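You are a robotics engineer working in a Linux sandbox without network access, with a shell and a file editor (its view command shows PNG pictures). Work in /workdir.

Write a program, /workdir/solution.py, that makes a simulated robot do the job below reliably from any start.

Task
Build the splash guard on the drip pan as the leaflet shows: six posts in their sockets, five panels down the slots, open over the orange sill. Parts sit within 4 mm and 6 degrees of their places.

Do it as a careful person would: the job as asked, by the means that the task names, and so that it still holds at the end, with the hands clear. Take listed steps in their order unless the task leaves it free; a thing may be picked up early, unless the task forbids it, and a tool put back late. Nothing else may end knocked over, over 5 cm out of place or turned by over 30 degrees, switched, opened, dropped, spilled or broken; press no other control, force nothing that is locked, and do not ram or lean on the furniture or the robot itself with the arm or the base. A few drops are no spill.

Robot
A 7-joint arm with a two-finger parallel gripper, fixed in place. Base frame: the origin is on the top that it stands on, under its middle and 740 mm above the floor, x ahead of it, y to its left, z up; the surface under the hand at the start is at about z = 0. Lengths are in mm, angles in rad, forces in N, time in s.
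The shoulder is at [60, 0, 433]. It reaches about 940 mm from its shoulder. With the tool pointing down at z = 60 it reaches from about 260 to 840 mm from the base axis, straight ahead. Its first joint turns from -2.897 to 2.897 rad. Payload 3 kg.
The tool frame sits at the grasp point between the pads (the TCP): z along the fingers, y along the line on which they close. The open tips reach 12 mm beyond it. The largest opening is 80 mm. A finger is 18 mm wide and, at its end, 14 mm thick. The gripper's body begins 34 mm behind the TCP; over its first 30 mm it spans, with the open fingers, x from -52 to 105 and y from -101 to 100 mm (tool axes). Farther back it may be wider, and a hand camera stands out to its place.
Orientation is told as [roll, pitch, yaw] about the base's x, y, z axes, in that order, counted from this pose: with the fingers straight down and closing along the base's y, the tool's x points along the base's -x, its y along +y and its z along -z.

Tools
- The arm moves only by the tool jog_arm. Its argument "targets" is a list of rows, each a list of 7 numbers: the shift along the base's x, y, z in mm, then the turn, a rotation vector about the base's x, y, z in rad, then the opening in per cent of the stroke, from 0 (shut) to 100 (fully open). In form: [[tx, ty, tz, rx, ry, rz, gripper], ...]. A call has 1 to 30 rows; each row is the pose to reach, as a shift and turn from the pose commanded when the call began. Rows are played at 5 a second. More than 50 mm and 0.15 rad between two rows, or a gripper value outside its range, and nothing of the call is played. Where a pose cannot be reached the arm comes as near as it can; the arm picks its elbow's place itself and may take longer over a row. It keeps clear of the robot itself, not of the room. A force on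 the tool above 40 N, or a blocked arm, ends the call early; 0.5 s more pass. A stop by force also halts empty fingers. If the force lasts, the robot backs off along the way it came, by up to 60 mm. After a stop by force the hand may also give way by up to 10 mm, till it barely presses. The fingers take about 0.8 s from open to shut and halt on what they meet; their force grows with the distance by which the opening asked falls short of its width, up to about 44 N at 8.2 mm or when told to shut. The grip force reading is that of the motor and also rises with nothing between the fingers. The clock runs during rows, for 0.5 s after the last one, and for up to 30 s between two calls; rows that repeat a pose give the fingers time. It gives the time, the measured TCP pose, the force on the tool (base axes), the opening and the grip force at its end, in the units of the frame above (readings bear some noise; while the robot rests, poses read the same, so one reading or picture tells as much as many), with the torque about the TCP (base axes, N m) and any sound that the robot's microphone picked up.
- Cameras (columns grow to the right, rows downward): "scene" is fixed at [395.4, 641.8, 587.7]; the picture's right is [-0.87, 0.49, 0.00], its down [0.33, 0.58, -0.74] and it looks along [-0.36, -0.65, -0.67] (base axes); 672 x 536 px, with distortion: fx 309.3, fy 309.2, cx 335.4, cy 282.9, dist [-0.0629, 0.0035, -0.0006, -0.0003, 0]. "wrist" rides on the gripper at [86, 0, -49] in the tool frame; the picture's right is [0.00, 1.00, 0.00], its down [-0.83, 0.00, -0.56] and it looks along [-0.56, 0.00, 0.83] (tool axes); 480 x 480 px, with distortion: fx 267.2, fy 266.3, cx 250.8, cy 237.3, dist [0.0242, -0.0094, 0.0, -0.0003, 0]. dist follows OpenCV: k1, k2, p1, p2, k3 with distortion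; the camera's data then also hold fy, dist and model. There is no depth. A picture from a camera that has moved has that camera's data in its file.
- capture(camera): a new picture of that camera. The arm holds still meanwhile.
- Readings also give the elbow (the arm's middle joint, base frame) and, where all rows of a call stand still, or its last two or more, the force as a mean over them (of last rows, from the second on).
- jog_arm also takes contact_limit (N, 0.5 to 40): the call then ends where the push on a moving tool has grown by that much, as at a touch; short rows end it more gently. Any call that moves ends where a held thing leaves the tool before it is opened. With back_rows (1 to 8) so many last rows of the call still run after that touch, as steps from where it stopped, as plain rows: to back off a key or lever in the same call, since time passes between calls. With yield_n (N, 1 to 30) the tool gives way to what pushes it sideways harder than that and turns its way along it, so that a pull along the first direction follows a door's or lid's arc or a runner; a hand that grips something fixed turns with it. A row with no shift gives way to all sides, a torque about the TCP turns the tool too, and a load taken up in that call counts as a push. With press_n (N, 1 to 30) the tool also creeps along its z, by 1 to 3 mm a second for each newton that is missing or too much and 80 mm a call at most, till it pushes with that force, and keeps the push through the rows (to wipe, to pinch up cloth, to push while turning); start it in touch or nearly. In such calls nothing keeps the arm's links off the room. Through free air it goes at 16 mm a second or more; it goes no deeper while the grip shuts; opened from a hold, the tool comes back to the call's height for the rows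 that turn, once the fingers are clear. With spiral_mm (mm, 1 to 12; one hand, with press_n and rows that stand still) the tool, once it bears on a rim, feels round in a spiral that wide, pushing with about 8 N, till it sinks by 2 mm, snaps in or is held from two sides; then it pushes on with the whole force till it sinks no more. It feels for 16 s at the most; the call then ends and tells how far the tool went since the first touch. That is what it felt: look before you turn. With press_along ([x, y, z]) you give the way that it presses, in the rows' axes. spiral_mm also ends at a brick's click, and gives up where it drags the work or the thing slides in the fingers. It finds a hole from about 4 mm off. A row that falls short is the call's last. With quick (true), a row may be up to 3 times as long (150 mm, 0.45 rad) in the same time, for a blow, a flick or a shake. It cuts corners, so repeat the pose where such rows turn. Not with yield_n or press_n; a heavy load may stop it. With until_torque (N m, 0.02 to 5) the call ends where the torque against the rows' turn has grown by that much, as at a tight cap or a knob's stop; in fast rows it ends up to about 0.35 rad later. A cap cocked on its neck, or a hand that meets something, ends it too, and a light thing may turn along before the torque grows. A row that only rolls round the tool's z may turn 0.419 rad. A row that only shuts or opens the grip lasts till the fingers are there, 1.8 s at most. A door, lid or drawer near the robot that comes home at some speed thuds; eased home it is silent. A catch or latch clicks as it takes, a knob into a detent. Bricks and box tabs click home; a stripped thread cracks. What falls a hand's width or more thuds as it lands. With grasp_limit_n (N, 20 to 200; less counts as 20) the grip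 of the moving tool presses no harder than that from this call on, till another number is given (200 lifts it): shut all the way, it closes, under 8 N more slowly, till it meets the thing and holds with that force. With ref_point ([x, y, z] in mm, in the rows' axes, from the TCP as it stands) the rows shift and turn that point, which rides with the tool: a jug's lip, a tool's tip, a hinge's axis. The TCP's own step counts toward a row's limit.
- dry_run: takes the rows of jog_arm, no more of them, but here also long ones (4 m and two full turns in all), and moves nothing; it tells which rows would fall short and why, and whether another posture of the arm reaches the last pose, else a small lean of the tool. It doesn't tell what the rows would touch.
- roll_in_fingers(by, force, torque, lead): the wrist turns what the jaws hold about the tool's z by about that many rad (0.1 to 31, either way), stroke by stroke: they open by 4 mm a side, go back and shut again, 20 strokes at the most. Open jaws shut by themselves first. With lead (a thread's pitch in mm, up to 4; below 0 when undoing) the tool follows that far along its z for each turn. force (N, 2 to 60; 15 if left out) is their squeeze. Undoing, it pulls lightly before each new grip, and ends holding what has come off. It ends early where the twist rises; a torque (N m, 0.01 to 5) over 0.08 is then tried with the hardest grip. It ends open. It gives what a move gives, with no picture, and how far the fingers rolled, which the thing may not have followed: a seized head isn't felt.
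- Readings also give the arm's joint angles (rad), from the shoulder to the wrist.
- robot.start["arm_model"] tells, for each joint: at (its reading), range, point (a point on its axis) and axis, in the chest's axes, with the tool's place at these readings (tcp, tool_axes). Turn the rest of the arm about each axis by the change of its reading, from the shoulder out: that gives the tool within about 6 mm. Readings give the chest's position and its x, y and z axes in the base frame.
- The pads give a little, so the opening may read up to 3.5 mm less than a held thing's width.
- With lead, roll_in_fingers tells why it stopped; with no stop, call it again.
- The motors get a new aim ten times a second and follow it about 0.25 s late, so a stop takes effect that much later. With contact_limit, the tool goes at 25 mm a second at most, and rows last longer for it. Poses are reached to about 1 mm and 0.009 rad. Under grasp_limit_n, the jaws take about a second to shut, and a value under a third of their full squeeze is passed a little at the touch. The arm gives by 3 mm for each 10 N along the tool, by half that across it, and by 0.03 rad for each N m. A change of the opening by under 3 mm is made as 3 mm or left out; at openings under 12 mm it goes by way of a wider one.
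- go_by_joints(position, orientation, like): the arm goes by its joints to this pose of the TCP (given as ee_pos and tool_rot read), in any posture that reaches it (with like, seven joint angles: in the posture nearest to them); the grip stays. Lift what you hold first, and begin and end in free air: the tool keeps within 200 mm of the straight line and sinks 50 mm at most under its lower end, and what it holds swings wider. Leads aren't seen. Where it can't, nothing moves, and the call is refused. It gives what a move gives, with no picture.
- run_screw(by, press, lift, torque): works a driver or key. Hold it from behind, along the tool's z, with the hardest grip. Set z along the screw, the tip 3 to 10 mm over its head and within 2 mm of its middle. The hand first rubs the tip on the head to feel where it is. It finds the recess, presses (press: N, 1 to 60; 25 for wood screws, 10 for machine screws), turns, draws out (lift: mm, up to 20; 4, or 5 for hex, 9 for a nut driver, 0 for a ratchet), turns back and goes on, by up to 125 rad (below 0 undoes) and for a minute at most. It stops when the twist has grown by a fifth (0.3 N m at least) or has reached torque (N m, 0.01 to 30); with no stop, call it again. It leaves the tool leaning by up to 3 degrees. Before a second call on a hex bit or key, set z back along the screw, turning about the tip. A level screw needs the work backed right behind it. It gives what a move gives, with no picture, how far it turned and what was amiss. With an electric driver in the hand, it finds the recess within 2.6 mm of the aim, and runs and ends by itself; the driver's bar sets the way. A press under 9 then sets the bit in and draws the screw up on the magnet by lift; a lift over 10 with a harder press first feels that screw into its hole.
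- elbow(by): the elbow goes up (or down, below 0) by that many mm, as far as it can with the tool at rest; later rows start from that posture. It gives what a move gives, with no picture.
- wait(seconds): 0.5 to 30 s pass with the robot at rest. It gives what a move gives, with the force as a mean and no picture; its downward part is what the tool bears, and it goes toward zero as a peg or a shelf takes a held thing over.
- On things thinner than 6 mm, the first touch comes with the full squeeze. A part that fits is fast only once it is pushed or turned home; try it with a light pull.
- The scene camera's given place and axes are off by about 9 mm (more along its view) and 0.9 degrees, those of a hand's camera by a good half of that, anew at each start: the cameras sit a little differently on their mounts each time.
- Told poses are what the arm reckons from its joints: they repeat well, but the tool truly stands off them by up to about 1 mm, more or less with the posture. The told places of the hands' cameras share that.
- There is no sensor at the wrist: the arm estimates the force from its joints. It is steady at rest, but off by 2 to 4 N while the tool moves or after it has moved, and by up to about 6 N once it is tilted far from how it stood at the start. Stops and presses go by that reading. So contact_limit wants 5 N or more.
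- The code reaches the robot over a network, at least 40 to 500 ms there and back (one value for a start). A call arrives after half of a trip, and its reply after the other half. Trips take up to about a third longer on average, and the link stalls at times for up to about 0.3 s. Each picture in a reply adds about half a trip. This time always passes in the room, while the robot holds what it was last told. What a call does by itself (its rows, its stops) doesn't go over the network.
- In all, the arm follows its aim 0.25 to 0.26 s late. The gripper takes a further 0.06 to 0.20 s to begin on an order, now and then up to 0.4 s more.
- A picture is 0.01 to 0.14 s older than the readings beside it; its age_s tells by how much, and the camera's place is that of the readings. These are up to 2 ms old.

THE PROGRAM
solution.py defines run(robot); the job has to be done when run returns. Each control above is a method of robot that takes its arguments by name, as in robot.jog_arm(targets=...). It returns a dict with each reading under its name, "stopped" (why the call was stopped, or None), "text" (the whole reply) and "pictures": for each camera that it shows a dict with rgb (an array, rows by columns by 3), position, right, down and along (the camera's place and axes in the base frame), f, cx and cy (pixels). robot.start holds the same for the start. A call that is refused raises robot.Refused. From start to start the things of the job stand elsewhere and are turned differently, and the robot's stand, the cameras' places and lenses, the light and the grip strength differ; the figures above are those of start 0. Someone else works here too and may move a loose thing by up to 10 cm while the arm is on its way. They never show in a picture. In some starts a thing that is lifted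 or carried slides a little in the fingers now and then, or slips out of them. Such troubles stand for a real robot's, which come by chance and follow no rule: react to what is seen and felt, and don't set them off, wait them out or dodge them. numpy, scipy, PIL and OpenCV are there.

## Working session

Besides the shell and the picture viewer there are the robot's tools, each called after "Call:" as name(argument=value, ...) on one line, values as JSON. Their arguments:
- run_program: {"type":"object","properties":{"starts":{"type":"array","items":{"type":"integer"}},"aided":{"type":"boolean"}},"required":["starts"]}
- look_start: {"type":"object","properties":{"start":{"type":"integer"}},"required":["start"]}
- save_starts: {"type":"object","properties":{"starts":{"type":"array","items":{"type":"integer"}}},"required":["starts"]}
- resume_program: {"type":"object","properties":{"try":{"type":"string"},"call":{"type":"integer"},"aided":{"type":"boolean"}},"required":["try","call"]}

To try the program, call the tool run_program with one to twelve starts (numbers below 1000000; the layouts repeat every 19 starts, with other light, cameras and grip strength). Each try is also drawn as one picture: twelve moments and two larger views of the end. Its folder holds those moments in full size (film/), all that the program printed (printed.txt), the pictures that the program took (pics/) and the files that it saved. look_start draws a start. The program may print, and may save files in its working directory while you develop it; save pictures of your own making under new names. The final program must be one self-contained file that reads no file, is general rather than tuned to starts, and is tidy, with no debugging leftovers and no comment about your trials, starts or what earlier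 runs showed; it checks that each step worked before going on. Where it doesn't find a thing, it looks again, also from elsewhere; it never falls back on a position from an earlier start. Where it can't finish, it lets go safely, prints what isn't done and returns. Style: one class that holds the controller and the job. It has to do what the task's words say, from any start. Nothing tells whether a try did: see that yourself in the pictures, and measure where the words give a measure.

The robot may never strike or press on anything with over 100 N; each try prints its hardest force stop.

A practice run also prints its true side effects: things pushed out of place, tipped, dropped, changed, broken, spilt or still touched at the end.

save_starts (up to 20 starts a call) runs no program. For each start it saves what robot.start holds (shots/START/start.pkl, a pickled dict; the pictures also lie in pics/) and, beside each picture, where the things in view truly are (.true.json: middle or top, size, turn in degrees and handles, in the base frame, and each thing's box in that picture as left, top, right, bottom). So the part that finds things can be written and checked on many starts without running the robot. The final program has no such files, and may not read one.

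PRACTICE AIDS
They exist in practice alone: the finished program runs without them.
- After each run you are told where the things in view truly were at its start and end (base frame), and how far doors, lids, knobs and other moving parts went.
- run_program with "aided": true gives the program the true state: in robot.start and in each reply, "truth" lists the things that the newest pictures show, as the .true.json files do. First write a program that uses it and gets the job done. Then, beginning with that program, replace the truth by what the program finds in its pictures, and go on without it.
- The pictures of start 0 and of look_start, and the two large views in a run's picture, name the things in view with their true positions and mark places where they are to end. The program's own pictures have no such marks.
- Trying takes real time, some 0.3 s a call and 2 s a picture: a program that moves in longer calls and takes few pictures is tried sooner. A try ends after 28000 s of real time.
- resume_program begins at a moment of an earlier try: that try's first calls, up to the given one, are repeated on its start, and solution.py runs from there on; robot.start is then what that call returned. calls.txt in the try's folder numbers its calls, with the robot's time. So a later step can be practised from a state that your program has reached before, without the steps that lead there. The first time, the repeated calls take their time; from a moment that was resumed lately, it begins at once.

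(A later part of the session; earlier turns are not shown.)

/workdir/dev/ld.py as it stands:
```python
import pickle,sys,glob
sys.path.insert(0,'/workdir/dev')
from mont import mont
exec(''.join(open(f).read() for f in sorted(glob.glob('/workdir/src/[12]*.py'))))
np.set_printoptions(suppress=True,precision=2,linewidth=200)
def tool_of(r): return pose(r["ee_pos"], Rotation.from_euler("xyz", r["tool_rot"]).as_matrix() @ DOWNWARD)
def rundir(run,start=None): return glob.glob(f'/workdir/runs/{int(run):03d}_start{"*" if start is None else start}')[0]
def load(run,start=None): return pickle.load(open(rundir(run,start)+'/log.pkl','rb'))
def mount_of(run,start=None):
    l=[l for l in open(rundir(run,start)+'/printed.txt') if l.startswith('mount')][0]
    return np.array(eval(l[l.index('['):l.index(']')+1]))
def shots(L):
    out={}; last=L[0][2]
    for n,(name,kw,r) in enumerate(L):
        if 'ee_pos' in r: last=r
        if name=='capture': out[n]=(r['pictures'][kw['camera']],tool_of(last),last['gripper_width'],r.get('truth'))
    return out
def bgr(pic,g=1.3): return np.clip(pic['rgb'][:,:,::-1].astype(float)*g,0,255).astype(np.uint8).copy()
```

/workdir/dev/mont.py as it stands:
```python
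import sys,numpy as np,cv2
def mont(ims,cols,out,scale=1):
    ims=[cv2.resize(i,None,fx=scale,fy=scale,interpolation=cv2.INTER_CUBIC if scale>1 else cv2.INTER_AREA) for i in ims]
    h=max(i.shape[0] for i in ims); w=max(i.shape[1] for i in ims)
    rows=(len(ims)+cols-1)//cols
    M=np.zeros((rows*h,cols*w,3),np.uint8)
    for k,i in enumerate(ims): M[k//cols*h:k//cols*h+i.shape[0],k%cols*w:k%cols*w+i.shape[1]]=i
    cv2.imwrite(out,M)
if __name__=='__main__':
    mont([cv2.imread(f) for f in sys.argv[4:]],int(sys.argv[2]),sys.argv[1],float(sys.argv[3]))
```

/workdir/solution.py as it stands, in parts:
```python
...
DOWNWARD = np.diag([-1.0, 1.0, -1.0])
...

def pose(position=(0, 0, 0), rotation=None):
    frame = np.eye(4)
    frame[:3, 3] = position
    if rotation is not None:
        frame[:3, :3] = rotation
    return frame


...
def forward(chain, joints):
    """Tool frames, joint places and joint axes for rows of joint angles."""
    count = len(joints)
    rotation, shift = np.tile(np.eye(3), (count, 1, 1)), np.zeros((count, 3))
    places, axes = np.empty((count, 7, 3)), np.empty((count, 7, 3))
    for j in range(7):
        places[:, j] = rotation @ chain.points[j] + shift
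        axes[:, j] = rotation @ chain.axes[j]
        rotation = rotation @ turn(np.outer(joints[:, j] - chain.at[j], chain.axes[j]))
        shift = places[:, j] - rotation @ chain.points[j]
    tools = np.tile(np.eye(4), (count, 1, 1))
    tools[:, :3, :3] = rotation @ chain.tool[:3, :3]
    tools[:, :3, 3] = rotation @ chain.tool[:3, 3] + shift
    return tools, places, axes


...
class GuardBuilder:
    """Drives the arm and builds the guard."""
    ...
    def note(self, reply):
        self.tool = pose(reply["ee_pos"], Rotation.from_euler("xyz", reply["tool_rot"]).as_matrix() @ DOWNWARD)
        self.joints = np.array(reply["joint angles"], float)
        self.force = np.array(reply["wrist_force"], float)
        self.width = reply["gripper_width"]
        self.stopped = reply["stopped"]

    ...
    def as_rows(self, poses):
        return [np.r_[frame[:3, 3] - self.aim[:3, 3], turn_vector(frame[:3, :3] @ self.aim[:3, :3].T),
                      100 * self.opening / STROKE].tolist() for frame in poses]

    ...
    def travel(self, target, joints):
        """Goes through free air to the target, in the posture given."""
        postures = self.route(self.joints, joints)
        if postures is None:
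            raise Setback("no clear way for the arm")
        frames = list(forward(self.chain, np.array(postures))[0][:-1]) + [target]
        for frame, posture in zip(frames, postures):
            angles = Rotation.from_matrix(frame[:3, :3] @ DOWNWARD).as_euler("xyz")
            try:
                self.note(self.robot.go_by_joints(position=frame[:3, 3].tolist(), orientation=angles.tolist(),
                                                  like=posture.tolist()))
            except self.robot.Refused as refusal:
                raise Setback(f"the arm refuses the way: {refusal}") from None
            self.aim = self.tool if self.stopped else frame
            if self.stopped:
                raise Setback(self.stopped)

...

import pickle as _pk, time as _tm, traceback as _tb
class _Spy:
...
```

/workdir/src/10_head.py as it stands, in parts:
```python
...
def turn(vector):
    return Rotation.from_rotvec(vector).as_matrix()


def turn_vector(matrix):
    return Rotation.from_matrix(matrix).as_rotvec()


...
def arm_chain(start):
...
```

```bash
cd /workdir && cat > dev/replay.py <<'EOF'
"""replay a run's log through that run's own solution.py; lists refused go_by_joints targets"""
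import sys,pickle,glob,numpy as np,io,contextlib
run,start=sys.argv[1:3]
d=glob.glob(f'/workdir/runs/{int(run):03d}_start{start}')[0]
L=pickle.load(open(d+'/log.pkl','rb'))
src=open(d+'/solution.py').read(); src=src[:src.index('import pickle as _pk')]
G={}; exec(src,G)
class R:
    class Refused(Exception): pass
    def __init__(s): s.start=L[0][2]; s.n=0; s.ref=[]; s.last=L[0][2]
    def __getattr__(s,name):
        def f(**kw):
            if s.n+1<len(L):
                nm,k,r=L[s.n+1]
                if nm==name and (name!='go_by_joints' or np.abs(np.array(k['position'])-kw['position']).max()<0.5 and np.abs(np.array(k['like'])-kw['like']).max()<0.02):
                    s.n+=1
                    if 'ee_pos' in r: s.last=r
                    return r
            if name=='go_by_joints':
                s.ref.append((s.n,s.last['joint angles'],kw)); raise s.Refused('x')
            raise SystemExit(f'diverged at {s.n} {name}')
        return f
r=R()
try: G['run'](r)
except SystemExit as e: print(e)
pickle.dump(r.ref,open(d+'/refused.pkl','wb'))
np.set_printoptions(suppress=True,precision=2,linewidth=200)
for n,q,kw in r.ref: print(n,np.array(q),'->',np.array(kw['like']),np.array(kw['position']).round(0),np.degrees(kw['orientation']).round(0))
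EOF
(python3 dev/replay.py 9 14 > /tmp/a14.txt &  python3 dev/replay.py 9 2 > /tmp/a2.txt; wait); cat /tmp/a14.txt /tmp/a2.txt; python3 -c "
import pickle
st=pickle.load(open('/workdir/shots/2/start.pkl','rb')); print(st['arm_model']); print(st.keys())"
```

```text
Setback: no posture of the arm gets there
Setback: no posture of the arm gets there
Setback: no posture of the arm gets there
Setback: no posture of the arm gets there
Setback: no posture of the arm gets there
58 [ 0.49  0.49 -0.08  1.99  0.37  0.55 -1.1 ] -> [ 0.53  0.01 -0.39  2.73  2.59 -0.34 -1.54] [323. -45. 223.] [  0. -12. -54.]
135 [-2.54  0.67  1.49  2.74 -1.17  0.74 -0.81] -> [-2.07  0.12  1.72  2.94 -0.91 -0.1  -0.72] [427. -15. 228.] [-17. -10.  74.]
139 [-1.64  0.09  1.6   2.77 -0.51  1.07 -2.08] -> [-0.72 -0.71  0.97  2.79  0.72  0.95 -2.98] [404.  61. 323.] [  0.   0. 150.]
139 [-1.64  0.09  1.6   2.77 -0.51  1.07 -2.08] -> [-0.19 -0.46  0.43  2.81  0.27  0.77 -3.13] [407.  73. 323.] [  0.   0. 180.]
139 [-1.64  0.09  1.6   2.77 -0.51  1.07 -2.08] -> [-0.72 -0.75  0.95  2.81  0.74  0.97 -2.49] [395.  52. 323.] [  0.   0. 120.]
139 [-1.64  0.09  1.6   2.77 -0.51  1.07 -2.08] -> [ 0.24 -0.43  0.    2.82  0.    0.75 -3.42] [404.  85. 323.] [   0.    0. -150.]
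141 [-1.64  0.09  1.6   2.77 -0.51  1.07 -2.08] -> [-0.55 -0.59  0.82  2.79  0.56  0.86 -3.35] [407.  73. 323.] [  0.   0. 180.]
141 [-1.64  0.09  1.6   2.77 -0.51  1.07 -2.08] -> [-0.72 -0.71  0.97  2.79  0.72  0.95 -2.98] [404.  61. 323.] [  0.   0. 150.]
141 [-1.64  0.09  1.6   2.77 -0.51  1.07 -2.08] -> [-0.72 -0.75  0.95  2.81  0.74  0.97 -2.49] [395.  52. 323.] [  0.   0. 120.]
141 [-1.64  0.09  1.6   2.77 -0.51  1.07 -2.08] -> [ 0.24 -0.43  0.    2.82  0.    0.75 -3.42] [404.  85. 323.] [   0.    0. -150.]
143 [-1.64  0.09  1.6   2.77 -0.51  1.07 -2.08] -> [-0.55 -0.59  0.82  2.79  0.56  0.86 -3.35] [407.  73. 323.] [  0.   0. 180.]
143 [-1.64  0.09  1.6   2.77 -0.51  1.07 -2.08] -> [-0.72 -0.71  0.97  2.79  0.72  0.95 -2.98] [404.  61. 323.] [  0.   0. 150.]
143 [-1.64  0.09  1.6   2.77 -0.51  1.07 -2.08] -> [-0.72 -0.75  0.95  2.81  0.74  0.97 -2.49] [395.  52. 323.] [  0.   0. 120.]
143 [-1.64  0.09  1.6   2.77 -0.51  1.07 -2.08] -> [ 0.24 -0.43  0.    2.82  0.    0.75 -3.42] [404.  85. 323.] [   0.    0. -150.]
145 [-1.65  0.1   1.61  2.77 -0.52  1.07 -2.08] -> [-0.55 -0.59  0.82  2.79  0.56  0.86 -3.35] [407.  73. 323.] [  0.   0. 180.]
145 [-1.65  0.1   1.61  2.77 -0.52  1.07 -2.08] -> [-0.72 -0.71  0.97  2.79  0.72  0.95 -2.98] [404.  61. 323.] [  0.   0. 150.]
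145 [-1.65  0.1   1.61  2.77 -0.52  1.07 -2.08] -> [-0.72 -0.75  0.95  2.81  0.74  0.97 -2.49] [395.  52. 323.] [  0.   0. 120.]
145 [-1.65  0.1   1.61  2.77 -0.52  1.07 -2.08] -> [ 0.24 -0.43  0.    2.82  0.    0.75 -3.42] [404.  85. 323.] [   0.    0. -150.]
Setback: no posture of the arm gets there
Setback: no posture of the arm gets there
Setback: no posture of the arm gets there
Setback: no posture of the arm gets there
Setback: no posture of the arm gets there
21 [-1.64 -0.45  2.    2.42  0.72  0.65 -1.86] -> [ 0.45  0.19  0.02  2.2   1.38  0.8  -1.7 ] [550. 344. 343.] [ 30. -46.  50.]
21 [-1.64 -0.45  2.    2.42  0.72  0.65 -1.86] -> [ 0.52 -0.28  0.12  2.24  0.9   0.99 -0.38] [420. 394. 547.] [ 43. -16.  27.]
100 [-0.55  0.62  2.12  2.37 -0.74  1.51  0.04] -> [-1.65  0.15  2.14  2.94 -1.35  1.52  0.24] [348. -49. 280.] [-64.  59.  40.]
106 [-1.81 -0.49  1.28  2.84  0.5   1.19  1.05] -> [-2.55  0.96  1.54  2.89 -0.68  1.29  0.97] [236. -77. 220.] [  1.  42. -59.]
111 [-1.83 -0.1   1.3   2.88  0.22  1.25  1.31] -> [-2.55  0.96  1.54  2.89 -0.68  1.29  0.97] [235. -77. 220.] [  1.  42. -59.]
116 [-1.78 -0.33  1.3   2.87  0.36  1.35  1.48] -> [-2.55  0.96  1.54  2.89 -0.68  1.29  0.98] [235. -76. 220.] [  1.  42. -59.]
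121 [-1.55 -0.34  1.2   2.94  0.56  1.11  1.44] -> [-2.55  0.96  1.54  2.89 -0.68  1.29  0.98] [235. -76. 220.] [  1.  42. -59.]
{'at': [-0.84125, -0.21956, -0.01518, 2.75012, -0.00855, 0.61156, -0.84998], 'range': [[-2.86234, 2.86234], [-1.72788, 1.72788], [-2.86234, 2.86234], [0.10472, 3.03687], [-2.86234, 2.86234], [-0.57596, 3.12414], [-3.64774, 2.07694]], 'point': [[60.0, 0.0, 0.0], [60.0, 0.0, 0.0], [14.1, 51.3, 308.5], [66.9, -9.6, 326.4], [256.2, -226.4, 59.2], [256.2, -226.4, 59.2], [314.2, -292.5, -47.9]], 'axis': [[0.0, 0.0, 1.0], [0.7455, 0.6665, 0.0], [-0.1451, 0.1623, 0.976], [0.7552, 0.6554, 0.0033], [0.378, -0.4314, -0.8191], [0.7506, 0.6608, -0.0017], [-0.0017, -0.0006, -1.0]], 'slides': [False, False, False, False, False, False, False], 'tcp': [314.0, -292.5, -147.9], 'tool_axes': [[-1.0, -0.0011, 0.0017], [-0.0011, 1.0, -0.0006], [-0.0017, -0.0006, -1.0]]}
dict_keys(['stopped', 'text', 'time', 'ee_pos', 'tool_rot', 'wrist_force', 'ft_torque', 'gripper_width', 'grip_force', 'joint angles', 'elbow', 'chest position', 'chest axes', 'pictures', 'arm_model'])
```

```bash
cd /workdir && cat > dev/p1.py <<'EOF'

PAIRS=[([-1.64,0.09,1.6,2.77,-0.51,1.07,-2.08],[0.24,-0.43,0.,2.82,0.,0.75,-3.42]),
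       ([-1.64,0.09,1.6,2.77,-0.51,1.07,-2.08],[-0.72,-0.75,0.95,2.81,0.74,0.97,-2.49]),
       ([-2.54,0.67,1.49,2.74,-1.17,0.74,-0.81],[-2.07,0.12,1.72,2.94,-0.91,-0.1,-0.72]),
       ([0.49,0.49,-0.08,1.99,0.37,0.55,-1.1],[0.53,0.01,-0.39,2.73,2.59,-0.34,-1.54]),
       ([-1.55,-0.34,1.2,2.94,0.56,1.11,1.44],[-2.55,0.96,1.54,2.89,-0.68,1.29,0.98])]
def run(robot):
    np.set_printoptions(suppress=True, precision=2, linewidth=200)
    b=GuardBuilder(robot); home=b.joints.copy()
    def go(q,say=''):
        q=np.array(q,float); f=forward(b.chain,q[None])[0][0]
        try:
            r=robot.go_by_joints(position=f[:3,3].tolist(),orientation=Rotation.from_matrix(f[:3,:3]@DOWNWARD).as_euler('xyz').tolist(),like=q.tolist())
            b.note(r); b.aim=b.tool
            if say: print(say,'ok',f[:3,3].round(0),b.joints,r['stopped'] or '')
            return True
        except robot.Refused as e:
            d=robot.dry_run(targets=b.as_rows([f]))['text']
            print(say,'NO',f[:3,3].round(0),q,d[:200]); return False
    def walk(q,n,say=''):
        a=b.joints.copy()
        for k in range(1,n+1): go(a+(np.array(q)-a)*k/n, say and f'{say}{k}')
    for i,(a,c) in enumerate(PAIRS):
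        print('pair',i)
        mid=np.array([0,-0.4,0,2.5,0,0.9,a[6]])
        if not go(mid): walk(mid,3)
        if not go(a,'start'): walk(a,3,'s')
        if not go(c,'direct'): walk(c,6,'w')
EOF
cat src/[123]* dev/p1.py > solution.py
```

```text
(no output)
```

Call:
run_program(starts=[14], aided=true)

```text
start 14: the program ran to its end; ended at 57 s after 23 calls; force stops 2, the hardest at 40 N; side effects: none; picture: runs/010_start14/film.png
truly, at the start (base frame, mm): hexagonal drip pan middle [384.0, 73.0, 27.0], turned -54.0 degrees; slotted corner post middle [685.0, 310.0, 60.0], turned -135.0 degrees; slotted corner post middle [639.0, 264.0, 60.0], turned -110.0 degrees; slotted corner post middle [593.0, 218.0, 60.0], turned -85.0 degrees; slotted corner post middle [748.0, 246.0, 60.0], turned -60.0 degrees; slotted corner post middle [702.0, 200.0, 60.0], turned -35.0 degrees; slotted corner post middle [656.0, 154.0, 60.0], turned -10.0 degrees; guard panel middle [175.0, -129.0, 48.0], turned -135.0 degrees; guard panel middle [209.0, -163.0, 48.0], turned -135.0 degrees; guard panel middle [243.0, -197.0, 48.0], turned -135.0 degrees; guard panel middle [277.0, -231.0, 48.0], turned -135.0 degrees; guard panel middle [311.0, -265.0, 48.0], turned -135.0 degrees; splash guard leaflet middle [647.0, -177.0, 133.0], turned -135.0 degrees; splash guard kit board middle [458.0, 13.0, 14.0], turned -135.0 degrees
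truly, at the end (base frame, mm): hexagonal drip pan middle [384.0, 73.0, 27.0], turned -54.0 degrees; slotted corner post middle [685.0, 310.0, 60.0], turned -135.0 degrees; slotted corner post middle [639.0, 264.0, 60.0], turned -110.0 degrees; slotted corner post middle [593.0, 218.0, 60.0], turned -85.0 degrees; slotted corner post middle [748.0, 246.0, 60.0], turned -60.0 degrees; slotted corner post middle [702.0, 200.0, 60.0], turned -35.0 degrees; slotted corner post middle [656.0, 154.0, 60.0], turned -10.0 degrees; guard panel middle [175.0, -129.0, 48.0], turned -135.0 degrees; guard panel middle [209.0, -163.0, 48.0], turned -135.0 degrees; guard panel middle [243.0, -197.0, 48.0], turned -135.0 degrees; guard panel middle [277.0, -231.0, 48.0], turned -135.0 degrees; guard panel middle [311.0, -265.0, 48.0], turned -135.0 degrees; splash guard kit board middle [458.0, 13.0, 14.0], turned -135.0 degrees; splash guard leaflet middle [647.0, -177.0, 133.0], turned -135.0 degrees
pair 0
start ok [308. -58. 208.] [-1.62  0.14  1.57  2.77 -0.56  1.09 -2.04] 
direct ok [404.  84. 324.] [ 0.24 -0.43  0.    2.82  0.    0.76 -3.42] 
pair 1
start ok [308. -58. 208.] [-1.6   0.14  1.55  2.76 -0.56  1.1  -2.04] 
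direct ok [397.  52. 325.] [-0.66 -0.7   0.89  2.81  0.67  0.93 -2.43] 
pair 2
start ok [ 308. -264.  206.] [-0.23 -0.5   0.31  2.61  0.21  0.9  -1.36] the arm was blocked (hand on something outside); the commanded pose is now the measured one
direct NO [426. -15. 227.] [-2.07  0.12  1.72  2.94 -0.91 -0.1  -0.72] every row is in reach
w1 ok [472. -25. 359.] [-0.24 -0.5   0.31  2.62  0.21  0.9  -1.36] the arm was blocked; the commanded pose is now the measured one
w2 ok [465. -69. 302.] [-0.24 -0.5   0.32  2.62  0.19  0.89 -1.35] the arm was blocked (hand on something outside); the commanded pose is now the measured one
w3 ok [449. -87. 252.] [-0.25 -0.5   0.32  2.62  0.18  0.88 -1.35] the arm was blocked; the commanded pose is now the measured one
w4 ok [435. -78. 217.] [-0.26 -0.5   0.35  2.65  0.15  0.85 -1.31] the arm was blocked; the commanded pose is now the measured one
w5 ok [427. -50. 207.] [-1.69  0.04  1.39  2.88 -0.81  0.08 -0.76] 
w6 NO [426. -15. 227.] [-2.07  0.12  1.72  2.94 -0.91 -0.1  -0.72] every row is in reach
pair 3
start ok [638. 262. 227.] [-0.41 -0.29  0.34  2.58 -0.18  0.7  -1.02] the arm was blocked; the commanded pose is now the measured one
direct ok [326. -44. 224.] [ 0.35  0.01 -0.2   2.74  2.56 -0.34 -1.5 ] 
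pair 4
start ok [232. -59. 205.] [-1.51 -0.31  1.14  2.94  0.53  1.09  1.47] 
direct ok [234. -74. 221.] [-2.56  0.93  1.55  2.89 -0.65  1.27  0.95]
```

```bash
cd /workdir && cat > dev/refs.py <<'EOF'
exec(open('/workdir/dev/ld.py').read())
import os
def feats(ch,a,b):
    s=np.linspace(0,1,41)[:,None]; T,P,A=forward(ch,a+s*(b-a)); p=T[:,:3,3]
    d=p[-1]-p[0]; t=np.clip((p-p[0])@d/(d@d+1e-9),0,1); stray=np.linalg.norm(p-p[0]-t[:,None]*d,axis=1).max()
    sag=min(p[0,2],p[-1,2])-p[:,2].min()
    tilt=np.degrees(np.arccos(-T[:,2,2].clip(-1,1)))
    rel=np.degrees(np.arccos((T[:,2,:3]@T[0,2,:3]).clip(-1,1)))
    r=np.linalg.norm((p-ch.points[0])[:,:2],axis=1)
    return f'stray {stray:4.0f} sag {sag:3.0f} tilt {tilt[0]:3.0f} {tilt.max():3.0f} {tilt[-1]:3.0f} rel {rel.max():3.0f} {rel[-1]:3.0f} rmin {r.min():4.0f} dq {np.abs(b-a).max():.1f} q4max {max(a[3],b[3]):.2f} z {p[0,2]:.0f} {p[-1,2]:.0f}'
for run,st in ((9,14),(9,2),(9,11)):
    L=load(run,st); ch=arm_chain(L[0][2]); last=L[0][2]; f=rundir(run,st)+'/refused.pkl'
    ref=pickle.load(open(f,'rb')) if os.path.exists(f) else []
    for n,(name,kw,r) in enumerate(L):
        if name=='go_by_joints' and last['gripper_width']<25 and st!=11:
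            print(st,n,'ok ',last['gripper_width'],feats(ch,np.array(last['joint angles']),np.array(r['joint angles'])))
        if 'ee_pos' in r: last=r
        for m,q,k in ref:
            if m==n and n<142: print(st,n,'REF',last['gripper_width'],feats(ch,np.array(q),np.array(k['like'])))
EOF
python3 dev/refs.py
```

```text
14 22 ok  23.8 stray   15 sag   0 tilt   0  23  23 rel  24  24 rmin  551 dq 0.9 q4max 2.18 z 226 309
14 23 ok  23.8 stray   35 sag   7 tilt  23  23   0 rel  23  23 rmin  404 dq 1.3 q4max 2.62 z 309 223
14 41 ok  23.8 stray   11 sag   1 tilt   0   1   0 rel   1   0 rmin  465 dq 0.6 q4max 2.52 z 227 223
14 58 REF 23.8 stray  114 sag   0 tilt  12  30  12 rel  18   0 rmin  267 dq 2.2 q4max 2.73 z 227 223
14 59 ok  23.8 stray   88 sag   0 tilt  12  12  12 rel  13   0 rmin  279 dq 2.0 q4max 2.96 z 227 224
14 77 ok  23.8 stray    8 sag   0 tilt   0   1   1 rel   1   1 rmin  427 dq 0.9 q4max 2.65 z 226 223
14 95 ok  23.8 stray   62 sag   0 tilt  32  32  32 rel  14   0 rmin  215 dq 1.6 q4max 2.92 z 227 222
14 113 ok  23.8 stray   40 sag   0 tilt  22  22  22 rel   5   0 rmin  317 dq 1.3 q4max 2.75 z 227 222
14 135 REF 3.1 stray   33 sag   0 tilt   0  20  20 rel  20  20 rmin  364 dq 0.8 q4max 2.94 z 207 228
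14 138 ok  3.1 stray   39 sag   0 tilt   0  16  16 rel  16  16 rmin  254 dq 0.6 q4max 2.93 z 207 218
14 139 ok  3.1 stray   17 sag  10 tilt  16  40  40 rel  24  24 rmin  241 dq 0.6 q4max 2.93 z 218 208
14 139 REF 3.1 stray   12 sag   0 tilt  40  41   0 rel  40  40 rmin  247 dq 1.2 q4max 2.79 z 208 323
14 139 REF 3.1 stray   16 sag   3 tilt  40  40   0 rel  40  40 rmin  252 dq 1.4 q4max 2.81 z 208 323
14 139 REF 3.1 stray   14 sag   0 tilt  40  42   0 rel  40  40 rmin  244 dq 1.2 q4max 2.81 z 208 323
14 139 REF 3.1 stray   21 sag   3 tilt  40  40   0 rel  40  40 rmin  253 dq 1.9 q4max 2.82 z 208 323
14 141 REF 3.1 stray   13 sag   1 tilt  40  40   0 rel  40  40 rmin  250 dq 1.3 q4max 2.79 z 207 323
14 141 REF 3.1 stray   12 sag   0 tilt  40  41   0 rel  40  40 rmin  247 dq 1.2 q4max 2.79 z 207 323
14 141 REF 3.1 stray   14 sag   0 tilt  40  42   0 rel  40  40 rmin  243 dq 1.2 q4max 2.81 z 207 323
14 141 REF 3.1 stray   21 sag   3 tilt  40  40   0 rel  40  40 rmin  253 dq 1.9 q4max 2.82 z 207 323
2 21 REF 23.9 stray   94 sag   0 tilt   0  53  53 rel  53  53 rmin  481 dq 2.1 q4max 2.42 z 227 343
2 21 REF 23.9 stray   45 sag   0 tilt   0  45  45 rel  45  45 rmin  481 dq 2.2 q4max 2.42 z 227 547
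2 22 ok  23.9 stray   40 sag   0 tilt   0  57  57 rel  57  57 rmin  481 dq 2.3 q4max 2.42 z 227 589
2 23 ok  23.9 stray   42 sag   0 tilt  57  57  26 rel  31  31 rmin  518 dq 0.8 q4max 2.41 z 589 282
2 24 ok  23.9 stray   31 sag   2 tilt  26  26   0 rel  27  27 rmin  409 dq 0.5 q4max 2.64 z 282 225
2 42 ok  23.9 stray   11 sag   8 tilt   0  12  12 rel  12  12 rmin  532 dq 0.6 q4max 2.28 z 227 234
2 43 ok  23.9 stray   12 sag   6 tilt  12  12   0 rel  12  12 rmin  440 dq 0.6 q4max 2.50 z 234 223
2 61 ok  23.9 stray   29 sag   9 tilt  12  29  29 rel  27  27 rmin  381 dq 1.0 q4max 2.49 z 227 257
2 62 ok  23.9 stray   15 sag   3 tilt  29  29  12 rel  27  27 rmin  296 dq 0.9 q4max 2.86 z 257 222
2 80 ok  23.9 stray   10 sag   4 tilt   0   4   4 rel   4   4 rmin  470 dq 0.4 q4max 2.52 z 226 238
2 81 ok  23.9 stray    1 sag   0 tilt   4   4   1 rel   4   4 rmin  372 dq 0.3 q4max 2.81 z 238 222
2 99 ok  23.8 stray   41 sag  10 tilt  42  42  20 rel  23  23 rmin  546 dq 1.1 q4max 2.02 z 228 309
2 100 ok  23.8 stray   22 sag   0 tilt  20  21  21 rel   6   6 rmin  404 dq 0.9 q4max 2.37 z 309 415
2 100 REF 23.8 stray   90 sag   0 tilt  21  77  77 rel  56  56 rmin  292 dq 1.1 q4max 2.94 z 415 280
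2 103 ok  23.8 stray   24 sag   0 tilt  21  43  43 rel  23  23 rmin  279 dq 0.7 q4max 2.58 z 415 256
2 104 ok  23.8 stray   38 sag  13 tilt  43  43   0 rel  44  44 rmin  263 dq 0.9 q4max 2.88 z 256 323
2 106 ok  23.8 stray   21 sag   0 tilt   0  35  35 rel  35  35 rmin  221 dq 0.9 q4max 2.88 z 323 231
2 106 REF 23.8 stray   51 sag  12 tilt  35  57  42 rel  49  49 rmin  145 dq 1.4 q4max 2.89 z 231 220
2 109 ok  23.8 stray   18 sag   0 tilt  35  35   0 rel  35  35 rmin  221 dq 0.7 q4max 2.84 z 231 323
2 111 ok  23.8 stray   32 sag   0 tilt   0  54  54 rel  54  54 rmin  150 dq 1.0 q4max 2.88 z 323 214
2 111 REF 23.8 stray   20 sag   4 tilt  54  60  42 rel  56  56 rmin  132 dq 1.1 q4max 2.89 z 214 220
2 114 ok  23.8 stray   32 sag   0 tilt  54  54   0 rel  54  54 rmin  150 dq 1.0 q4max 2.88 z 214 323
2 116 ok  23.8 stray   28 sag   0 tilt   0  52  52 rel  52  52 rmin  153 dq 0.8 q4max 2.87 z 323 231
2 116 REF 23.7 stray   34 sag   7 tilt  52  62  42 rel  68  68 rmin  122 dq 1.3 q4max 2.89 z 231 220
2 119 ok  23.7 stray   30 sag   0 tilt  53  53   0 rel  53  53 rmin  153 dq 0.7 q4max 2.87 z 231 323
2 121 ok  23.7 stray   26 sag   0 tilt   0  38  38 rel  38  38 rmin  183 dq 0.7 q4max 2.94 z 323 205
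2 121 REF 23.7 stray   57 sag   6 tilt  38  60  42 rel  55  55 rmin  130 dq 1.3 q4max 2.94 z 205 220
```

```bash
cd /workdir && python3 - <<'EOF'
import pickle
st=pickle.load(open('/workdir/runs/009_start14/log.pkl','rb'))[0][2]
m={k:st[k] for k in ('arm_model','chest position','chest axes')}
open('/workdir/dev/p2.py','w').write('\nMODEL='+repr(m)+'''
def run(robot):
    np.set_printoptions(suppress=True, precision=2, linewidth=200)
    print(list(robot.start.keys()))
    b=GuardBuilder(Record(start={**robot.start,**MODEL})); b.robot=robot; b.opening=0
    def go(q,say='',like=True):
        q=np.array(q,float); f=forward(b.chain,q[None])[0][0]
        try:
            r=robot.go_by_joints(position=f[:3,3].tolist(),orientation=Rotation.from_matrix(f[:3,:3]@DOWNWARD).as_euler('xyz').tolist(),**({'like':q.tolist()} if like else {}))
            b.note(r); b.aim=b.tool
            print(say,'ok',f[:3,3].round(0),b.joints,r['stopped'] or '',r['gripper_width'])
            return True
        except robot.Refused as e:
            print(say,'NO',f[:3,3].round(0),q,e); return False
    a=b.joints.copy(); c=np.array([0.24,-0.43,0.,2.82,0.,0.75,-3.42]); print(a)
    for like in (True,False):
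        if go(c,f'full like={like}',like): return
    for s in (0.8,0.6,0.4,0.2,0.1,0.03):
        if go(a+s*(c-a),f'share {s}'): break
    go(c,'rest')
    go(a,'back')
    go(c,'again')
''')
EOF
cat src/[123]* dev/p2.py > solution.py; sed -n 135,141p runs/009_start14/calls.txt
```

```text
135 242.5 s capture
136 244.9 s jog_arm
137 245.3 s capture
138 247.9 s go_by_joints
139 249.9 s go_by_joints
140 253.0 s jog_arm
141 253.5 s capture
```

Call:
resume_program(try="009_start14", call=139, aided=true)

```text
start 14: the program ran to its end; ended at 252 s after 2 calls; force stops 0; side effects: guard panel4 is still touched; picture: runs/011_start14/film.png
truly, at the start (base frame, mm): hexagonal drip pan middle [384.0, 73.0, 27.0], turned -54.0 degrees; slotted corner post middle [685.0, 310.0, 60.0], turned -135.0 degrees; slotted corner post middle [639.0, 264.0, 60.0], turned -110.0 degrees; slotted corner post middle [593.0, 218.0, 60.0], turned -85.0 degrees; slotted corner post middle [748.0, 246.0, 60.0], turned -60.0 degrees; slotted corner post middle [702.0, 200.0, 60.0], turned -35.0 degrees; slotted corner post middle [656.0, 154.0, 60.0], turned -10.0 degrees; guard panel middle [175.0, -129.0, 48.0], turned -135.0 degrees; guard panel middle [209.0, -163.0, 48.0], turned -135.0 degrees; guard panel middle [243.0, -197.0, 48.0], turned -135.0 degrees; guard panel middle [277.0, -231.0, 48.0], turned -135.0 degrees; guard panel middle [311.0, -265.0, 48.0], turned -135.0 degrees; splash guard leaflet middle [647.0, -177.0, 133.0], turned -135.0 degrees; splash guard kit board middle [458.0, 13.0, 14.0], turned -135.0 degrees
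truly, at the end (base frame, mm): hexagonal drip pan middle [384.0, 73.0, 27.0], turned -54.0 degrees; slotted corner post middle [250.0, 60.0, 66.0], turned 66.0 degrees; slotted corner post middle [328.0, -50.0, 66.0], turned 5.0 degrees; slotted corner post middle [462.0, -37.0, 66.0], turned -175.0 degrees; slotted corner post middle [305.0, 183.0, 66.0], turned -114.0 degrees; slotted corner post middle [440.0, 196.0, 66.0], turned -55.0 degrees; slotted corner post middle [518.0, 86.0, 66.0], turned 6.0 degrees; guard panel middle [175.0, -129.0, 48.0], turned -135.0 degrees; guard panel middle [209.0, -163.0, 48.0], turned -135.0 degrees; guard panel middle [243.0, -197.0, 48.0], turned -135.0 degrees; guard panel middle [277.0, -231.0, 48.0], turned -135.0 degrees; guard panel middle [396.0, 79.0, 282.0], turned 28.0 degrees; splash guard kit board middle [458.0, 13.0, 14.0], turned -135.0 degrees; splash guard leaflet middle [647.0, -177.0, 133.0], turned -135.0 degrees
['stopped', 'text', 'time', 'ee_pos', 'tool_rot', 'wrist_force', 'ft_torque', 'gripper_width', 'grip_force', 'joint angles', 'elbow', 'chest position', 'chest axes', 'truth', 'pictures', 'arm_model']
[-1.66  0.1   1.62  2.77 -0.52  1.07 -2.07]
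full like=True NO [404.  84. 324.] [ 0.24 -0.43  0.    2.82  0.    0.75 -3.42] it found no way there; nothing moved
full like=False ok [404.  84. 324.] [-1.85  0.84  2.03  2.78 -0.92  1.06 -2.7 ] the arm was blocked (forearm on something outside); the commanded pose is now the measured one 3.1
```

```bash
cd /workdir && python3 - <<'EOF'
s=open('dev/refs.py').read()
s=s.replace("    return f'stray","""    Rs=T[:,:3,:3]; sp=turn_vector(Rs[-1]@Rs[0].T); S=turn(s*sp)@Rs[0]
    dev=np.degrees(np.linalg.norm(turn_vector(Rs@S.transpose(0,2,1)),axis=1)).max()
    devz=np.degrees(np.arccos((Rs[:,:,2]*S[:,:,2]).sum(1).clip(-1,1))).max()
    g=Rs[:,2]; G=g[0]+s*(g[-1]-g[0]); G/=np.linalg.norm(G,axis=1,keepdims=True)
    devg=np.degrees(np.arccos((g*G).sum(1).clip(-1,1))).max()
    near=np.degrees(np.arccos((g@G.T).clip(-1,1))).min(1).max()
    return f'dev {dev:3.0f} z {devz:3.0f} g {devg:3.0f} gnear {near:3.0f} tot {np.degrees(np.linalg.norm(sp)):3.0f} d {np.linalg.norm(d):3.0f} L2 {np.linalg.norm(b-a):.1f} '+f'stray""")
s=s.replace(" and st!=11","")
open('dev/refs.py','w').write(s)
EOF
python3 dev/refs.py | sort -k3,3 -k6,6n | cut -c1-150
```

```text
14 135 REF 3.1 dev   2 z   2 g   1 gnear   0 tot  34 d 277 L2 1.2 stray   33 sag   0 tilt   0  20  20 rel  20  20 rmin  364 dq 0.8 q4max 2.94 z 207 22
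2 100 REF 23.8 dev  10 z   5 g   6 gnear   6 tot  63 d 491 L2 1.5 stray   90 sag   0 tilt  21  77  77 rel  56  56 rmin  292 dq 1.1 q4max 2.94 z 415 28
14 139 REF 3.1 dev  11 z  10 g  14 gnear  10 tot  78 d 206 L2 2.9 stray   21 sag   3 tilt  40  40   0 rel  40  40 rmin  253 dq 1.9 q4max 2.82 z 208 32
14 139 REF 3.1 dev  11 z  11 g  12 gnear   8 tot  55 d 200 L2 2.4 stray   16 sag   3 tilt  40  40   0 rel  40  40 rmin  252 dq 1.4 q4max 2.81 z 208 32
14 141 REF 3.1 dev  11 z  10 g  14 gnear  10 tot  78 d 206 L2 2.9 stray   21 sag   3 tilt  40  40   0 rel  40  40 rmin  253 dq 1.9 q4max 2.82 z 207 32
14 141 REF 3.1 dev  13 z  13 g  14 gnear  11 tot  55 d 200 L2 2.3 stray   13 sag   1 tilt  40  40   0 rel  40  40 rmin  250 dq 1.3 q4max 2.79 z 207 32
2 111 REF 23.8 dev  13 z  13 g  18 gnear  18 tot  67 d  42 L2 1.6 stray   20 sag   4 tilt  54  60  42 rel  56  56 rmin  132 dq 1.1 q4max 2.89 z 214 22
14 139 REF 3.1 dev  15 z  14 g  14 gnear   4 tot  41 d 190 L2 2.1 stray   12 sag   0 tilt  40  41   0 rel  40  40 rmin  247 dq 1.2 q4max 2.79 z 208 32
14 139 REF 3.1 dev  15 z  14 g  14 gnear   5 tot  46 d 181 L2 1.9 stray   14 sag   0 tilt  40  42   0 rel  40  40 rmin  244 dq 1.2 q4max 2.81 z 208 32
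14 141 REF 3.1 dev  15 z  14 g  14 gnear   4 tot  41 d 191 L2 2.1 stray   12 sag   0 tilt  40  41   0 rel  40  40 rmin  247 dq 1.2 q4max 2.79 z 207 32
14 141 REF 3.1 dev  15 z  14 g  14 gnear   5 tot  46 d 181 L2 1.9 stray   14 sag   0 tilt  40  42   0 rel  40  40 rmin  243 dq 1.2 q4max 2.81 z 207 32
2 116 REF 23.7 dev  18 z  18 g  26 gnear  26 tot  86 d  42 L2 1.9 stray   34 sag   7 tilt  52  62  42 rel  68  68 rmin  122 dq 1.3 q4max 2.89 z 231 22
2 21 REF 23.9 dev  18 z  16 g  21 gnear  21 tot  62 d 232 L2 3.0 stray   94 sag   0 tilt   0  53  53 rel  53  53 rmin  481 dq 2.1 q4max 2.42 z 227 343
14 58 REF 23.8 dev  19 z  19 g  19 gnear  18 tot 124 d 441 L2 2.6 stray  114 sag   0 tilt  12  30  12 rel  18   0 rmin  267 dq 2.2 q4max 2.73 z 227 22
2 21 REF 23.9 dev  19 z  19 g  24 gnear  22 tot  75 d 418 L2 3.3 stray   45 sag   0 tilt   0  45  45 rel  45  45 rmin  481 dq 2.2 q4max 2.42 z 227 547
2 106 REF 23.8 dev  21 z  21 g  26 gnear  26 tot  69 d  57 L2 2.0 stray   51 sag  12 tilt  35  57  42 rel  49  49 rmin  145 dq 1.4 q4max 2.89 z 231 22
2 121 REF 23.7 dev  22 z  22 g  29 gnear  29 tot  81 d  23 L2 2.1 stray   57 sag   6 tilt  38  60  42 rel  55  55 rmin  130 dq 1.3 q4max 2.94 z 205 22
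11 193 ok  22.0 dev   0 z   0 g   0 gnear   0 tot 121 d 215 L2 1.7 stray   15 sag   0 tilt   0   0   0 rel   0   0 rmin  299 dq 1.6 q4max 2.92 z 210 2
2 81 ok  23.9 dev   0 z   0 g   0 gnear   0 tot   8 d 101 L2 0.6 stray    1 sag   0 tilt   4   4   1 rel   4   4 rmin  372 dq 0.3 q4max 2.81 z 238 222
11 127 ok  23.9 dev   1 z   1 g   1 gnear   1 tot  38 d 198 L2 1.1 stray    8 sag   0 tilt  21  21  16 rel   6   6 rmin  488 dq 0.6 q4max 2.37 z 260 2
11 165 ok  3.1 dev   1 z   1 g   1 gnear   0 tot  29 d 235 L2 0.7 stray   15 sag   0 tilt   0   2   2 rel   2   2 rmin  327 dq 0.5 q4max 2.85 z 207 22
11 202 ok  3.1 dev   1 z   1 g   1 gnear   1 tot  44 d 168 L2 0.6 stray    7 sag   0 tilt   0   2   2 rel   2   2 rmin  299 dq 0.3 q4max 2.93 z 207 22
11 221 ok  3.1 dev   1 z   1 g   1 gnear   1 tot  60 d 180 L2 0.8 stray   16 sag   0 tilt   0   1   0 rel   1   0 rmin  299 dq 0.6 q4max 2.95 z 207 22
11 230 ok  22.0 dev   1 z   1 g   1 gnear   1 tot  15 d 133 L2 0.6 stray   11 sag   0 tilt   0   1   0 rel   1   1 rmin  399 dq 0.4 q4max 2.64 z 210 3
11 42 ok  23.9 dev   1 z   1 g   1 gnear   1 tot  33 d 142 L2 0.7 stray    8 sag   0 tilt   4   4   1 rel   3   3 rmin  503 dq 0.4 q4max 2.32 z 245 22
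11 61 ok  23.9 dev   1 z   1 g   1 gnear   1 tot  34 d 176 L2 1.2 stray    4 sag   0 tilt   0   1   1 rel   1   1 rmin  593 dq 0.9 q4max 2.05 z 227 22
11 70 ok  23.9 dev   1 z   1 g   1 gnear   1 tot  46 d 167 L2 0.7 stray    8 sag   0 tilt   0   1   1 rel   2   1 rmin  371 dq 0.4 q4max 2.72 z 323 22
14 138 ok  3.1 dev   1 z   1 g   2 gnear   2 tot  76 d 281 L2 1.0 stray   39 sag   0 tilt   0  16  16 rel  16  16 rmin  254 dq 0.6 q4max 2.93 z 207 21
11 147 ok  3.1 dev   2 z   2 g   2 gnear   2 tot   0 d 310 L2 1.1 stray   36 sag   0 tilt   0   2   0 rel   2   0 rmin  374 dq 0.7 q4max 2.72 z 207 22
11 156 ok  22.0 dev   2 z   1 g   1 gnear   1 tot   1 d 322 L2 1.3 stray   29 sag   0 tilt   0   1   0 rel   1   0 rmin  328 dq 0.8 q4max 2.85 z 210 2
11 166 ok  3.1 dev   2 z   2 g   2 gnear   1 tot  31 d 220 L2 1.0 stray   13 sag  11 tilt   2   2   0 rel   3   2 rmin  498 dq 0.6 q4max 2.35 z 222 22
11 184 ok  3.1 dev   2 z   2 g   2 gnear   2 tot  60 d 233 L2 1.7 stray   26 sag   0 tilt   0   2   1 rel   2   1 rmin  300 dq 1.5 q4max 2.94 z 207 22
11 203 ok  3.1 dev   2 z   2 g   2 gnear   2 tot  76 d 276 L2 1.1 stray   20 sag   5 tilt   2   2   0 rel   2   2 rmin  414 dq 0.6 q4max 2.60 z 227 22
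11 22 ok  23.9 dev   2 z   2 g   2 gnear   1 tot  79 d  67 L2 1.4 stray    9 sag   0 tilt   0   7   7 rel   7   7 rmin  670 dq 1.1 q4max 1.73 z 228 28
11 41 ok  23.9 dev   2 z   2 g   2 gnear   1 tot  32 d 181 L2 0.9 stray   10 sag   4 tilt   0   4   4 rel   4   3 rmin  593 dq 0.6 q4max 1.99 z 226 24
11 67 ok  23.9 dev   2 z   1 g   2 gnear   2 tot  53 d 121 L2 1.0 stray    8 sag   0 tilt   1   9   9 rel   9   9 rmin  544 dq 0.7 q4max 2.19 z 201 23
11 90 ok  23.9 dev   2 z   1 g   1 gnear   1 tot  40 d 174 L2 1.2 stray    5 sag   0 tilt   0   1   0 rel   1   1 rmin  592 dq 0.9 q4max 2.05 z 226 22
14 139 ok  3.1 dev   2 z   2 g   2 gnear   1 tot  33 d  73 L2 1.0 stray   17 sag  10 tilt  16  40  40 rel  24  24 rmin  241 dq 0.6 q4max 2.93 z 218 20
14 41 ok  23.8 dev   2 z   1 g   1 gnear   1 tot  16 d 155 L2 0.9 stray   11 sag   1 tilt   0   1   0 rel   1   0 rmin  465 dq 0.6 q4max 2.52 z 227 22
14 77 ok  23.8 dev   2 z   1 g   1 gnear   0 tot  20 d 263 L2 1.4 stray    8 sag   0 tilt   0   1   1 rel   1   1 rmin  427 dq 0.9 q4max 2.65 z 226 22
2 24 ok  23.9 dev   2 z   2 g   2 gnear   2 tot  28 d 333 L2 0.8 stray   31 sag   2 tilt  26  26   0 rel  27  27 rmin  409 dq 0.5 q4max 2.64 z 282 225
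2 42 ok  23.9 dev   2 z   2 g   3 gnear   2 tot  54 d 120 L2 0.8 stray   11 sag   8 tilt   0  12  12 rel  12  12 rmin  532 dq 0.6 q4max 2.28 z 227 234
2 43 ok  23.9 dev   2 z   2 g   1 gnear   0 tot  58 d 164 L2 1.0 stray   12 sag   6 tilt  12  12   0 rel  12  12 rmin  440 dq 0.6 q4max 2.50 z 234 223
2 80 ok  23.9 dev   2 z   2 g   2 gnear   2 tot  16 d 116 L2 1.0 stray   10 sag   4 tilt   0   4   4 rel   4   4 rmin  470 dq 0.4 q4max 2.52 z 226 238
2 99 ok  23.8 dev   2 z   2 g   3 gnear   3 tot  23 d 318 L2 1.4 stray   41 sag  10 tilt  42  42  20 rel  23  23 rmin  546 dq 1.1 q4max 2.02 z 228 309
11 23 ok  23.9 dev   3 z   3 g   3 gnear   1 tot  91 d 273 L2 1.2 stray   21 sag   1 tilt   7   7   1 rel   7   7 rmin  597 dq 0.9 q4max 1.99 z 281 22
14 22 ok  23.8 dev   3 z   2 g   3 gnear   3 tot  29 d 124 L2 1.4 stray   15 sag   0 tilt   0  23  23 rel  24  24 rmin  551 dq 0.9 q4max 2.18 z 226 30
2 62 ok  23.9 dev   3 z   3 g   7 gnear   6 tot 107 d 216 L2 1.3 stray   15 sag   3 tilt  29  29  12 rel  27  27 rmin  296 dq 0.9 q4max 2.86 z 257 222
11 126 ok  23.9 dev   4 z   3 g   4 gnear   4 tot  38 d 148 L2 1.4 stray   30 sag   4 tilt  12  21  21 rel  10  10 rmin  679 dq 0.8 q4max 1.75 z 227 2
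11 212 ok  22.0 dev   4 z   4 g   4 gnear   3 tot 120 d 375 L2 1.8 stray   38 sag   9 tilt   0   4   0 rel   3   0 rmin  300 dq 1.1 q4max 2.94 z 211 2
2 100 ok  23.8 dev   4 z   4 g   4 gnear   2 tot   7 d 243 L2 1.2 stray   22 sag   0 tilt  20  21  21 rel   6   6 rmin  404 dq 0.9 q4max 2.37 z 309 41
11 68 ok  23.9 dev   5 z   5 g   6 gnear   5 tot  82 d 131 L2 1.9 stray   19 sag   0 tilt   9  11   0 rel   9   9 rmin  457 dq 1.1 q4max 2.46 z 235 32
14 113 ok  23.8 dev   5 z   5 g   5 gnear   5 tot  54 d 440 L2 2.0 stray   40 sag   0 tilt  22  22  22 rel   5   0 rmin  317 dq 1.3 q4max 2.75 z 227 2
2 121 ok  23.7 dev   5 z   4 g   6 gnear   6 tot  41 d 190 L2 1.0 stray   26 sag   0 tilt   0  38  38 rel  38  38 rmin  183 dq 0.7 q4max 2.94 z 323 20
2 61 ok  23.9 dev   5 z   5 g   4 gnear   2 tot  36 d 242 L2 1.4 stray   29 sag   9 tilt  12  29  29 rel  27  27 rmin  381 dq 1.0 q4max 2.49 z 227 257
2 103 ok  23.8 dev   6 z   3 g  10 gnear  10 tot  96 d 259 L2 1.3 stray   24 sag   0 tilt  21  43  43 rel  23  23 rmin  279 dq 0.7 q4max 2.58 z 415 25
2 106 ok  23.8 dev   6 z   6 g   6 gnear   6 tot  35 d 192 L2 1.1 stray   21 sag   0 tilt   0  35  35 rel  35  35 rmin  221 dq 0.9 q4max 2.88 z 323 23
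2 23 ok  23.9 dev   6 z   4 g   7 gnear   7 tot  36 d 379 L2 1.1 stray   42 sag   0 tilt  57  57  26 rel  31  31 rmin  518 dq 0.8 q4max 2.41 z 589 282
11 175 ok  22.0 dev   7 z   6 g   6 gnear   6 tot  60 d 439 L2 1.9 stray   45 sag  23 tilt   0   6   0 rel   6   0 rmin  299 dq 1.2 q4max 2.93 z 210 2
2 104 ok  23.8 dev   7 z   7 g  21 gnear  21 tot 138 d 274 L2 1.6 stray   38 sag  13 tilt  43  43   0 rel  44  44 rmin  263 dq 0.9 q4max 2.88 z 256 32
2 109 ok  23.8 dev   7 z   6 g   9 gnear   9 tot  44 d 193 L2 1.2 stray   18 sag   0 tilt  35  35   0 rel  35  35 rmin  221 dq 0.7 q4max 2.84 z 231 32
2 116 ok  23.8 dev   8 z   6 g   9 gnear   9 tot  54 d 210 L2 1.2 stray   28 sag   0 tilt   0  52  52 rel  52  52 rmin  153 dq 0.8 q4max 2.87 z 323 23
2 119 ok  23.7 dev   8 z   6 g   9 gnear   9 tot  54 d 210 L2 1.2 stray   30 sag   0 tilt  53  53   0 rel  53  53 rmin  153 dq 0.7 q4max 2.87 z 231 32
11 108 ok  23.9 dev   9 z   9 g   9 gnear   9 tot 180 d 439 L2 3.3 stray   39 sag   0 tilt  12  12  12 rel   9   1 rmin  364 dq 2.6 q4max 2.72 z 227 2
14 23 ok  23.8 dev   9 z   9 g   6 gnear   5 tot  76 d 228 L2 1.6 stray   35 sag   7 tilt  23  23   0 rel  23  23 rmin  404 dq 1.3 q4max 2.62 z 309 22
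2 111 ok  23.8 dev  12 z   9 g  16 gnear  16 tot  62 d 216 L2 1.5 stray   32 sag   0 tilt   0  54  54 rel  54  54 rmin  150 dq 1.0 q4max 2.88 z 323 21
2 114 ok  23.8 dev  12 z   9 g  16 gnear  16 tot  62 d 216 L2 1.5 stray   32 sag   0 tilt  54  54   0 rel  54  54 rmin  150 dq 1.0 q4max 2.88 z 214 32
2 22 ok  23.9 dev  12 z  10 g   7 gnear   7 tot  68 d 407 L2 3.2 stray   40 sag   0 tilt   0  57  57 rel  57  57 rmin  481 dq 2.3 q4max 2.42 z 227 589
14 59 ok  23.8 dev  13 z  13 g  13 gnear  13 tot 115 d 436 L2 2.5 stray   88 sag   0 tilt  12  12  12 rel  13   0 rmin  279 dq 2.0 q4max 2.96 z 227 22
14 95 ok  23.8 dev  14 z  14 g  14 gnear  14 tot 159 d 486 L2 2.4 stray   62 sag   0 tilt  32  32  32 rel  14   0 rmin  215 dq 1.6 q4max 2.92 z 227 22
```

```bash
cd /workdir
python3 - <<'EOF'
exec(open('/workdir/dev/ld.py').read())
rows=[]
for run,st in ((9,14),(9,2),(9,11)):
    L=load(run,st); last=L[0][2]; prev=None
    for n,(name,kw,r) in enumerate(L):
        if name=='go_by_joints' and prev=='go_by_joints':
            d=np.abs(np.array(r['joint angles'])-last['joint angles'])
            rows.append((d.max(),r['time']-last['time'],st,n,last['gripper_width']))
        if 'ee_pos' in r: last=r
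        prev=name
for r in sorted(rows): print(np.round(r,2))
L=load(9,14)
for n in (59,95,113): print(L[n][2]['text'][:300]); print(L[n][2]['time']-[x for x in L[:n] if 'time' in x[2]][-1][2]['time'])
EOF
```

```text
[ 0.29  1.4   2.   81.   23.9 ]
[ 0.38  1.5  11.   52.   40.  ]
[ 0.39  1.4  11.   42.   23.9 ]
[ 0.51  2.    2.   24.   23.9 ]
[ 0.57  1.7   2.   43.   23.9 ]
[  0.61   1.9   11.   166.     3.1 ]
[  0.63   1.9   11.   203.     3.1 ]
[  0.65   1.9   11.   127.    23.9 ]
[  0.65   2.    14.   139.     3.1 ]
[  0.65   2.3   14.   127.    39.8 ]
[ 0.82  2.3   2.   23.   23.9 ]
[  0.86   3.1    2.   104.    23.8 ]
[  0.87   2.6   14.   126.    39.8 ]
[ 0.88  2.3   2.   62.   23.9 ]
[ 0.91  2.   11.   23.   23.9 ]
[  0.94   2.5    2.   100.    23.8 ]
[ 1.11  2.5  11.   68.   23.9 ]
[  1.14   2.7   14.   123.    39.8 ]
[ 1.33  2.9  14.   23.   23.8 ]
time: 106.2
ee_pos: [334.5, -48.5, 223.8]
tool_rot: [0.0, -0.213, -3.042]
wrist_force: [1.9, -1.1, 2.2]
ft_torque: [0.29, 0.18, 0.06]
gripper_width: 23.8
grip_force: 24.2
joint angles: [0.387, -0.298, -0.634, 2.955, -0.389, 0.674, -3.112]
elbow: [50.9, -56.0, 755.0]
chest position: [0.1, -0.0, 433.0
5.700000000000003
time: 169.3
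ee_pos: [266.2, 60.9, 221.8]
tool_rot: [0.0, 0.56, 0.1]
wrist_force: [2.4, 0.7, 0.4]
ft_torque: [0.05, 0.21, -0.01]
gripper_width: 23.8
grip_force: 24.2
joint angles: [0.209, -0.209, 0.031, 2.923, 0.096, 0.986, 0.061]
elbow: [73.9, 6.0, 758.9]
chest position: [0.1, -0.0, 433.0]
chest axe
4.800000000000011
time: 202.0
ee_pos: [310.1, 193.3, 221.8]
tool_rot: [0.002, 0.389, 1.142]
wrist_force: [2.1, -1.4, -1.0]
ft_torque: [0.22, 0.3, -0.09]
gripper_width: 23.8
grip_force: 24.2
joint angles: [0.754, -0.063, -0.035, 2.745, -0.213, 0.827, -0.25]
elbow: [106.9, 41.0, 753.9]
chest position: [0.1, -0.0, 433.0
4.5
```

```bash
cd /workdir && cat > /tmp/v1.py <<'EOF'
exec(open('/workdir/dev/ld.py').read())
out=[]
for run,st,ns in ((9,11,(146,150,169,187,206,224)),(9,14,(135,))):
    S=shots(load(run,st))
    for n in ns:
        im=bgr(S[n][0],1.2)[100:400,215:285]
        out.append(cv2.resize(im,None,fx=3,fy=3,interpolation=cv2.INTER_CUBIC))
cv2.imwrite('/tmp/m.png',np.hstack(out))
EOF
python3 /tmp/v1.py
```

```text
(no output)
```

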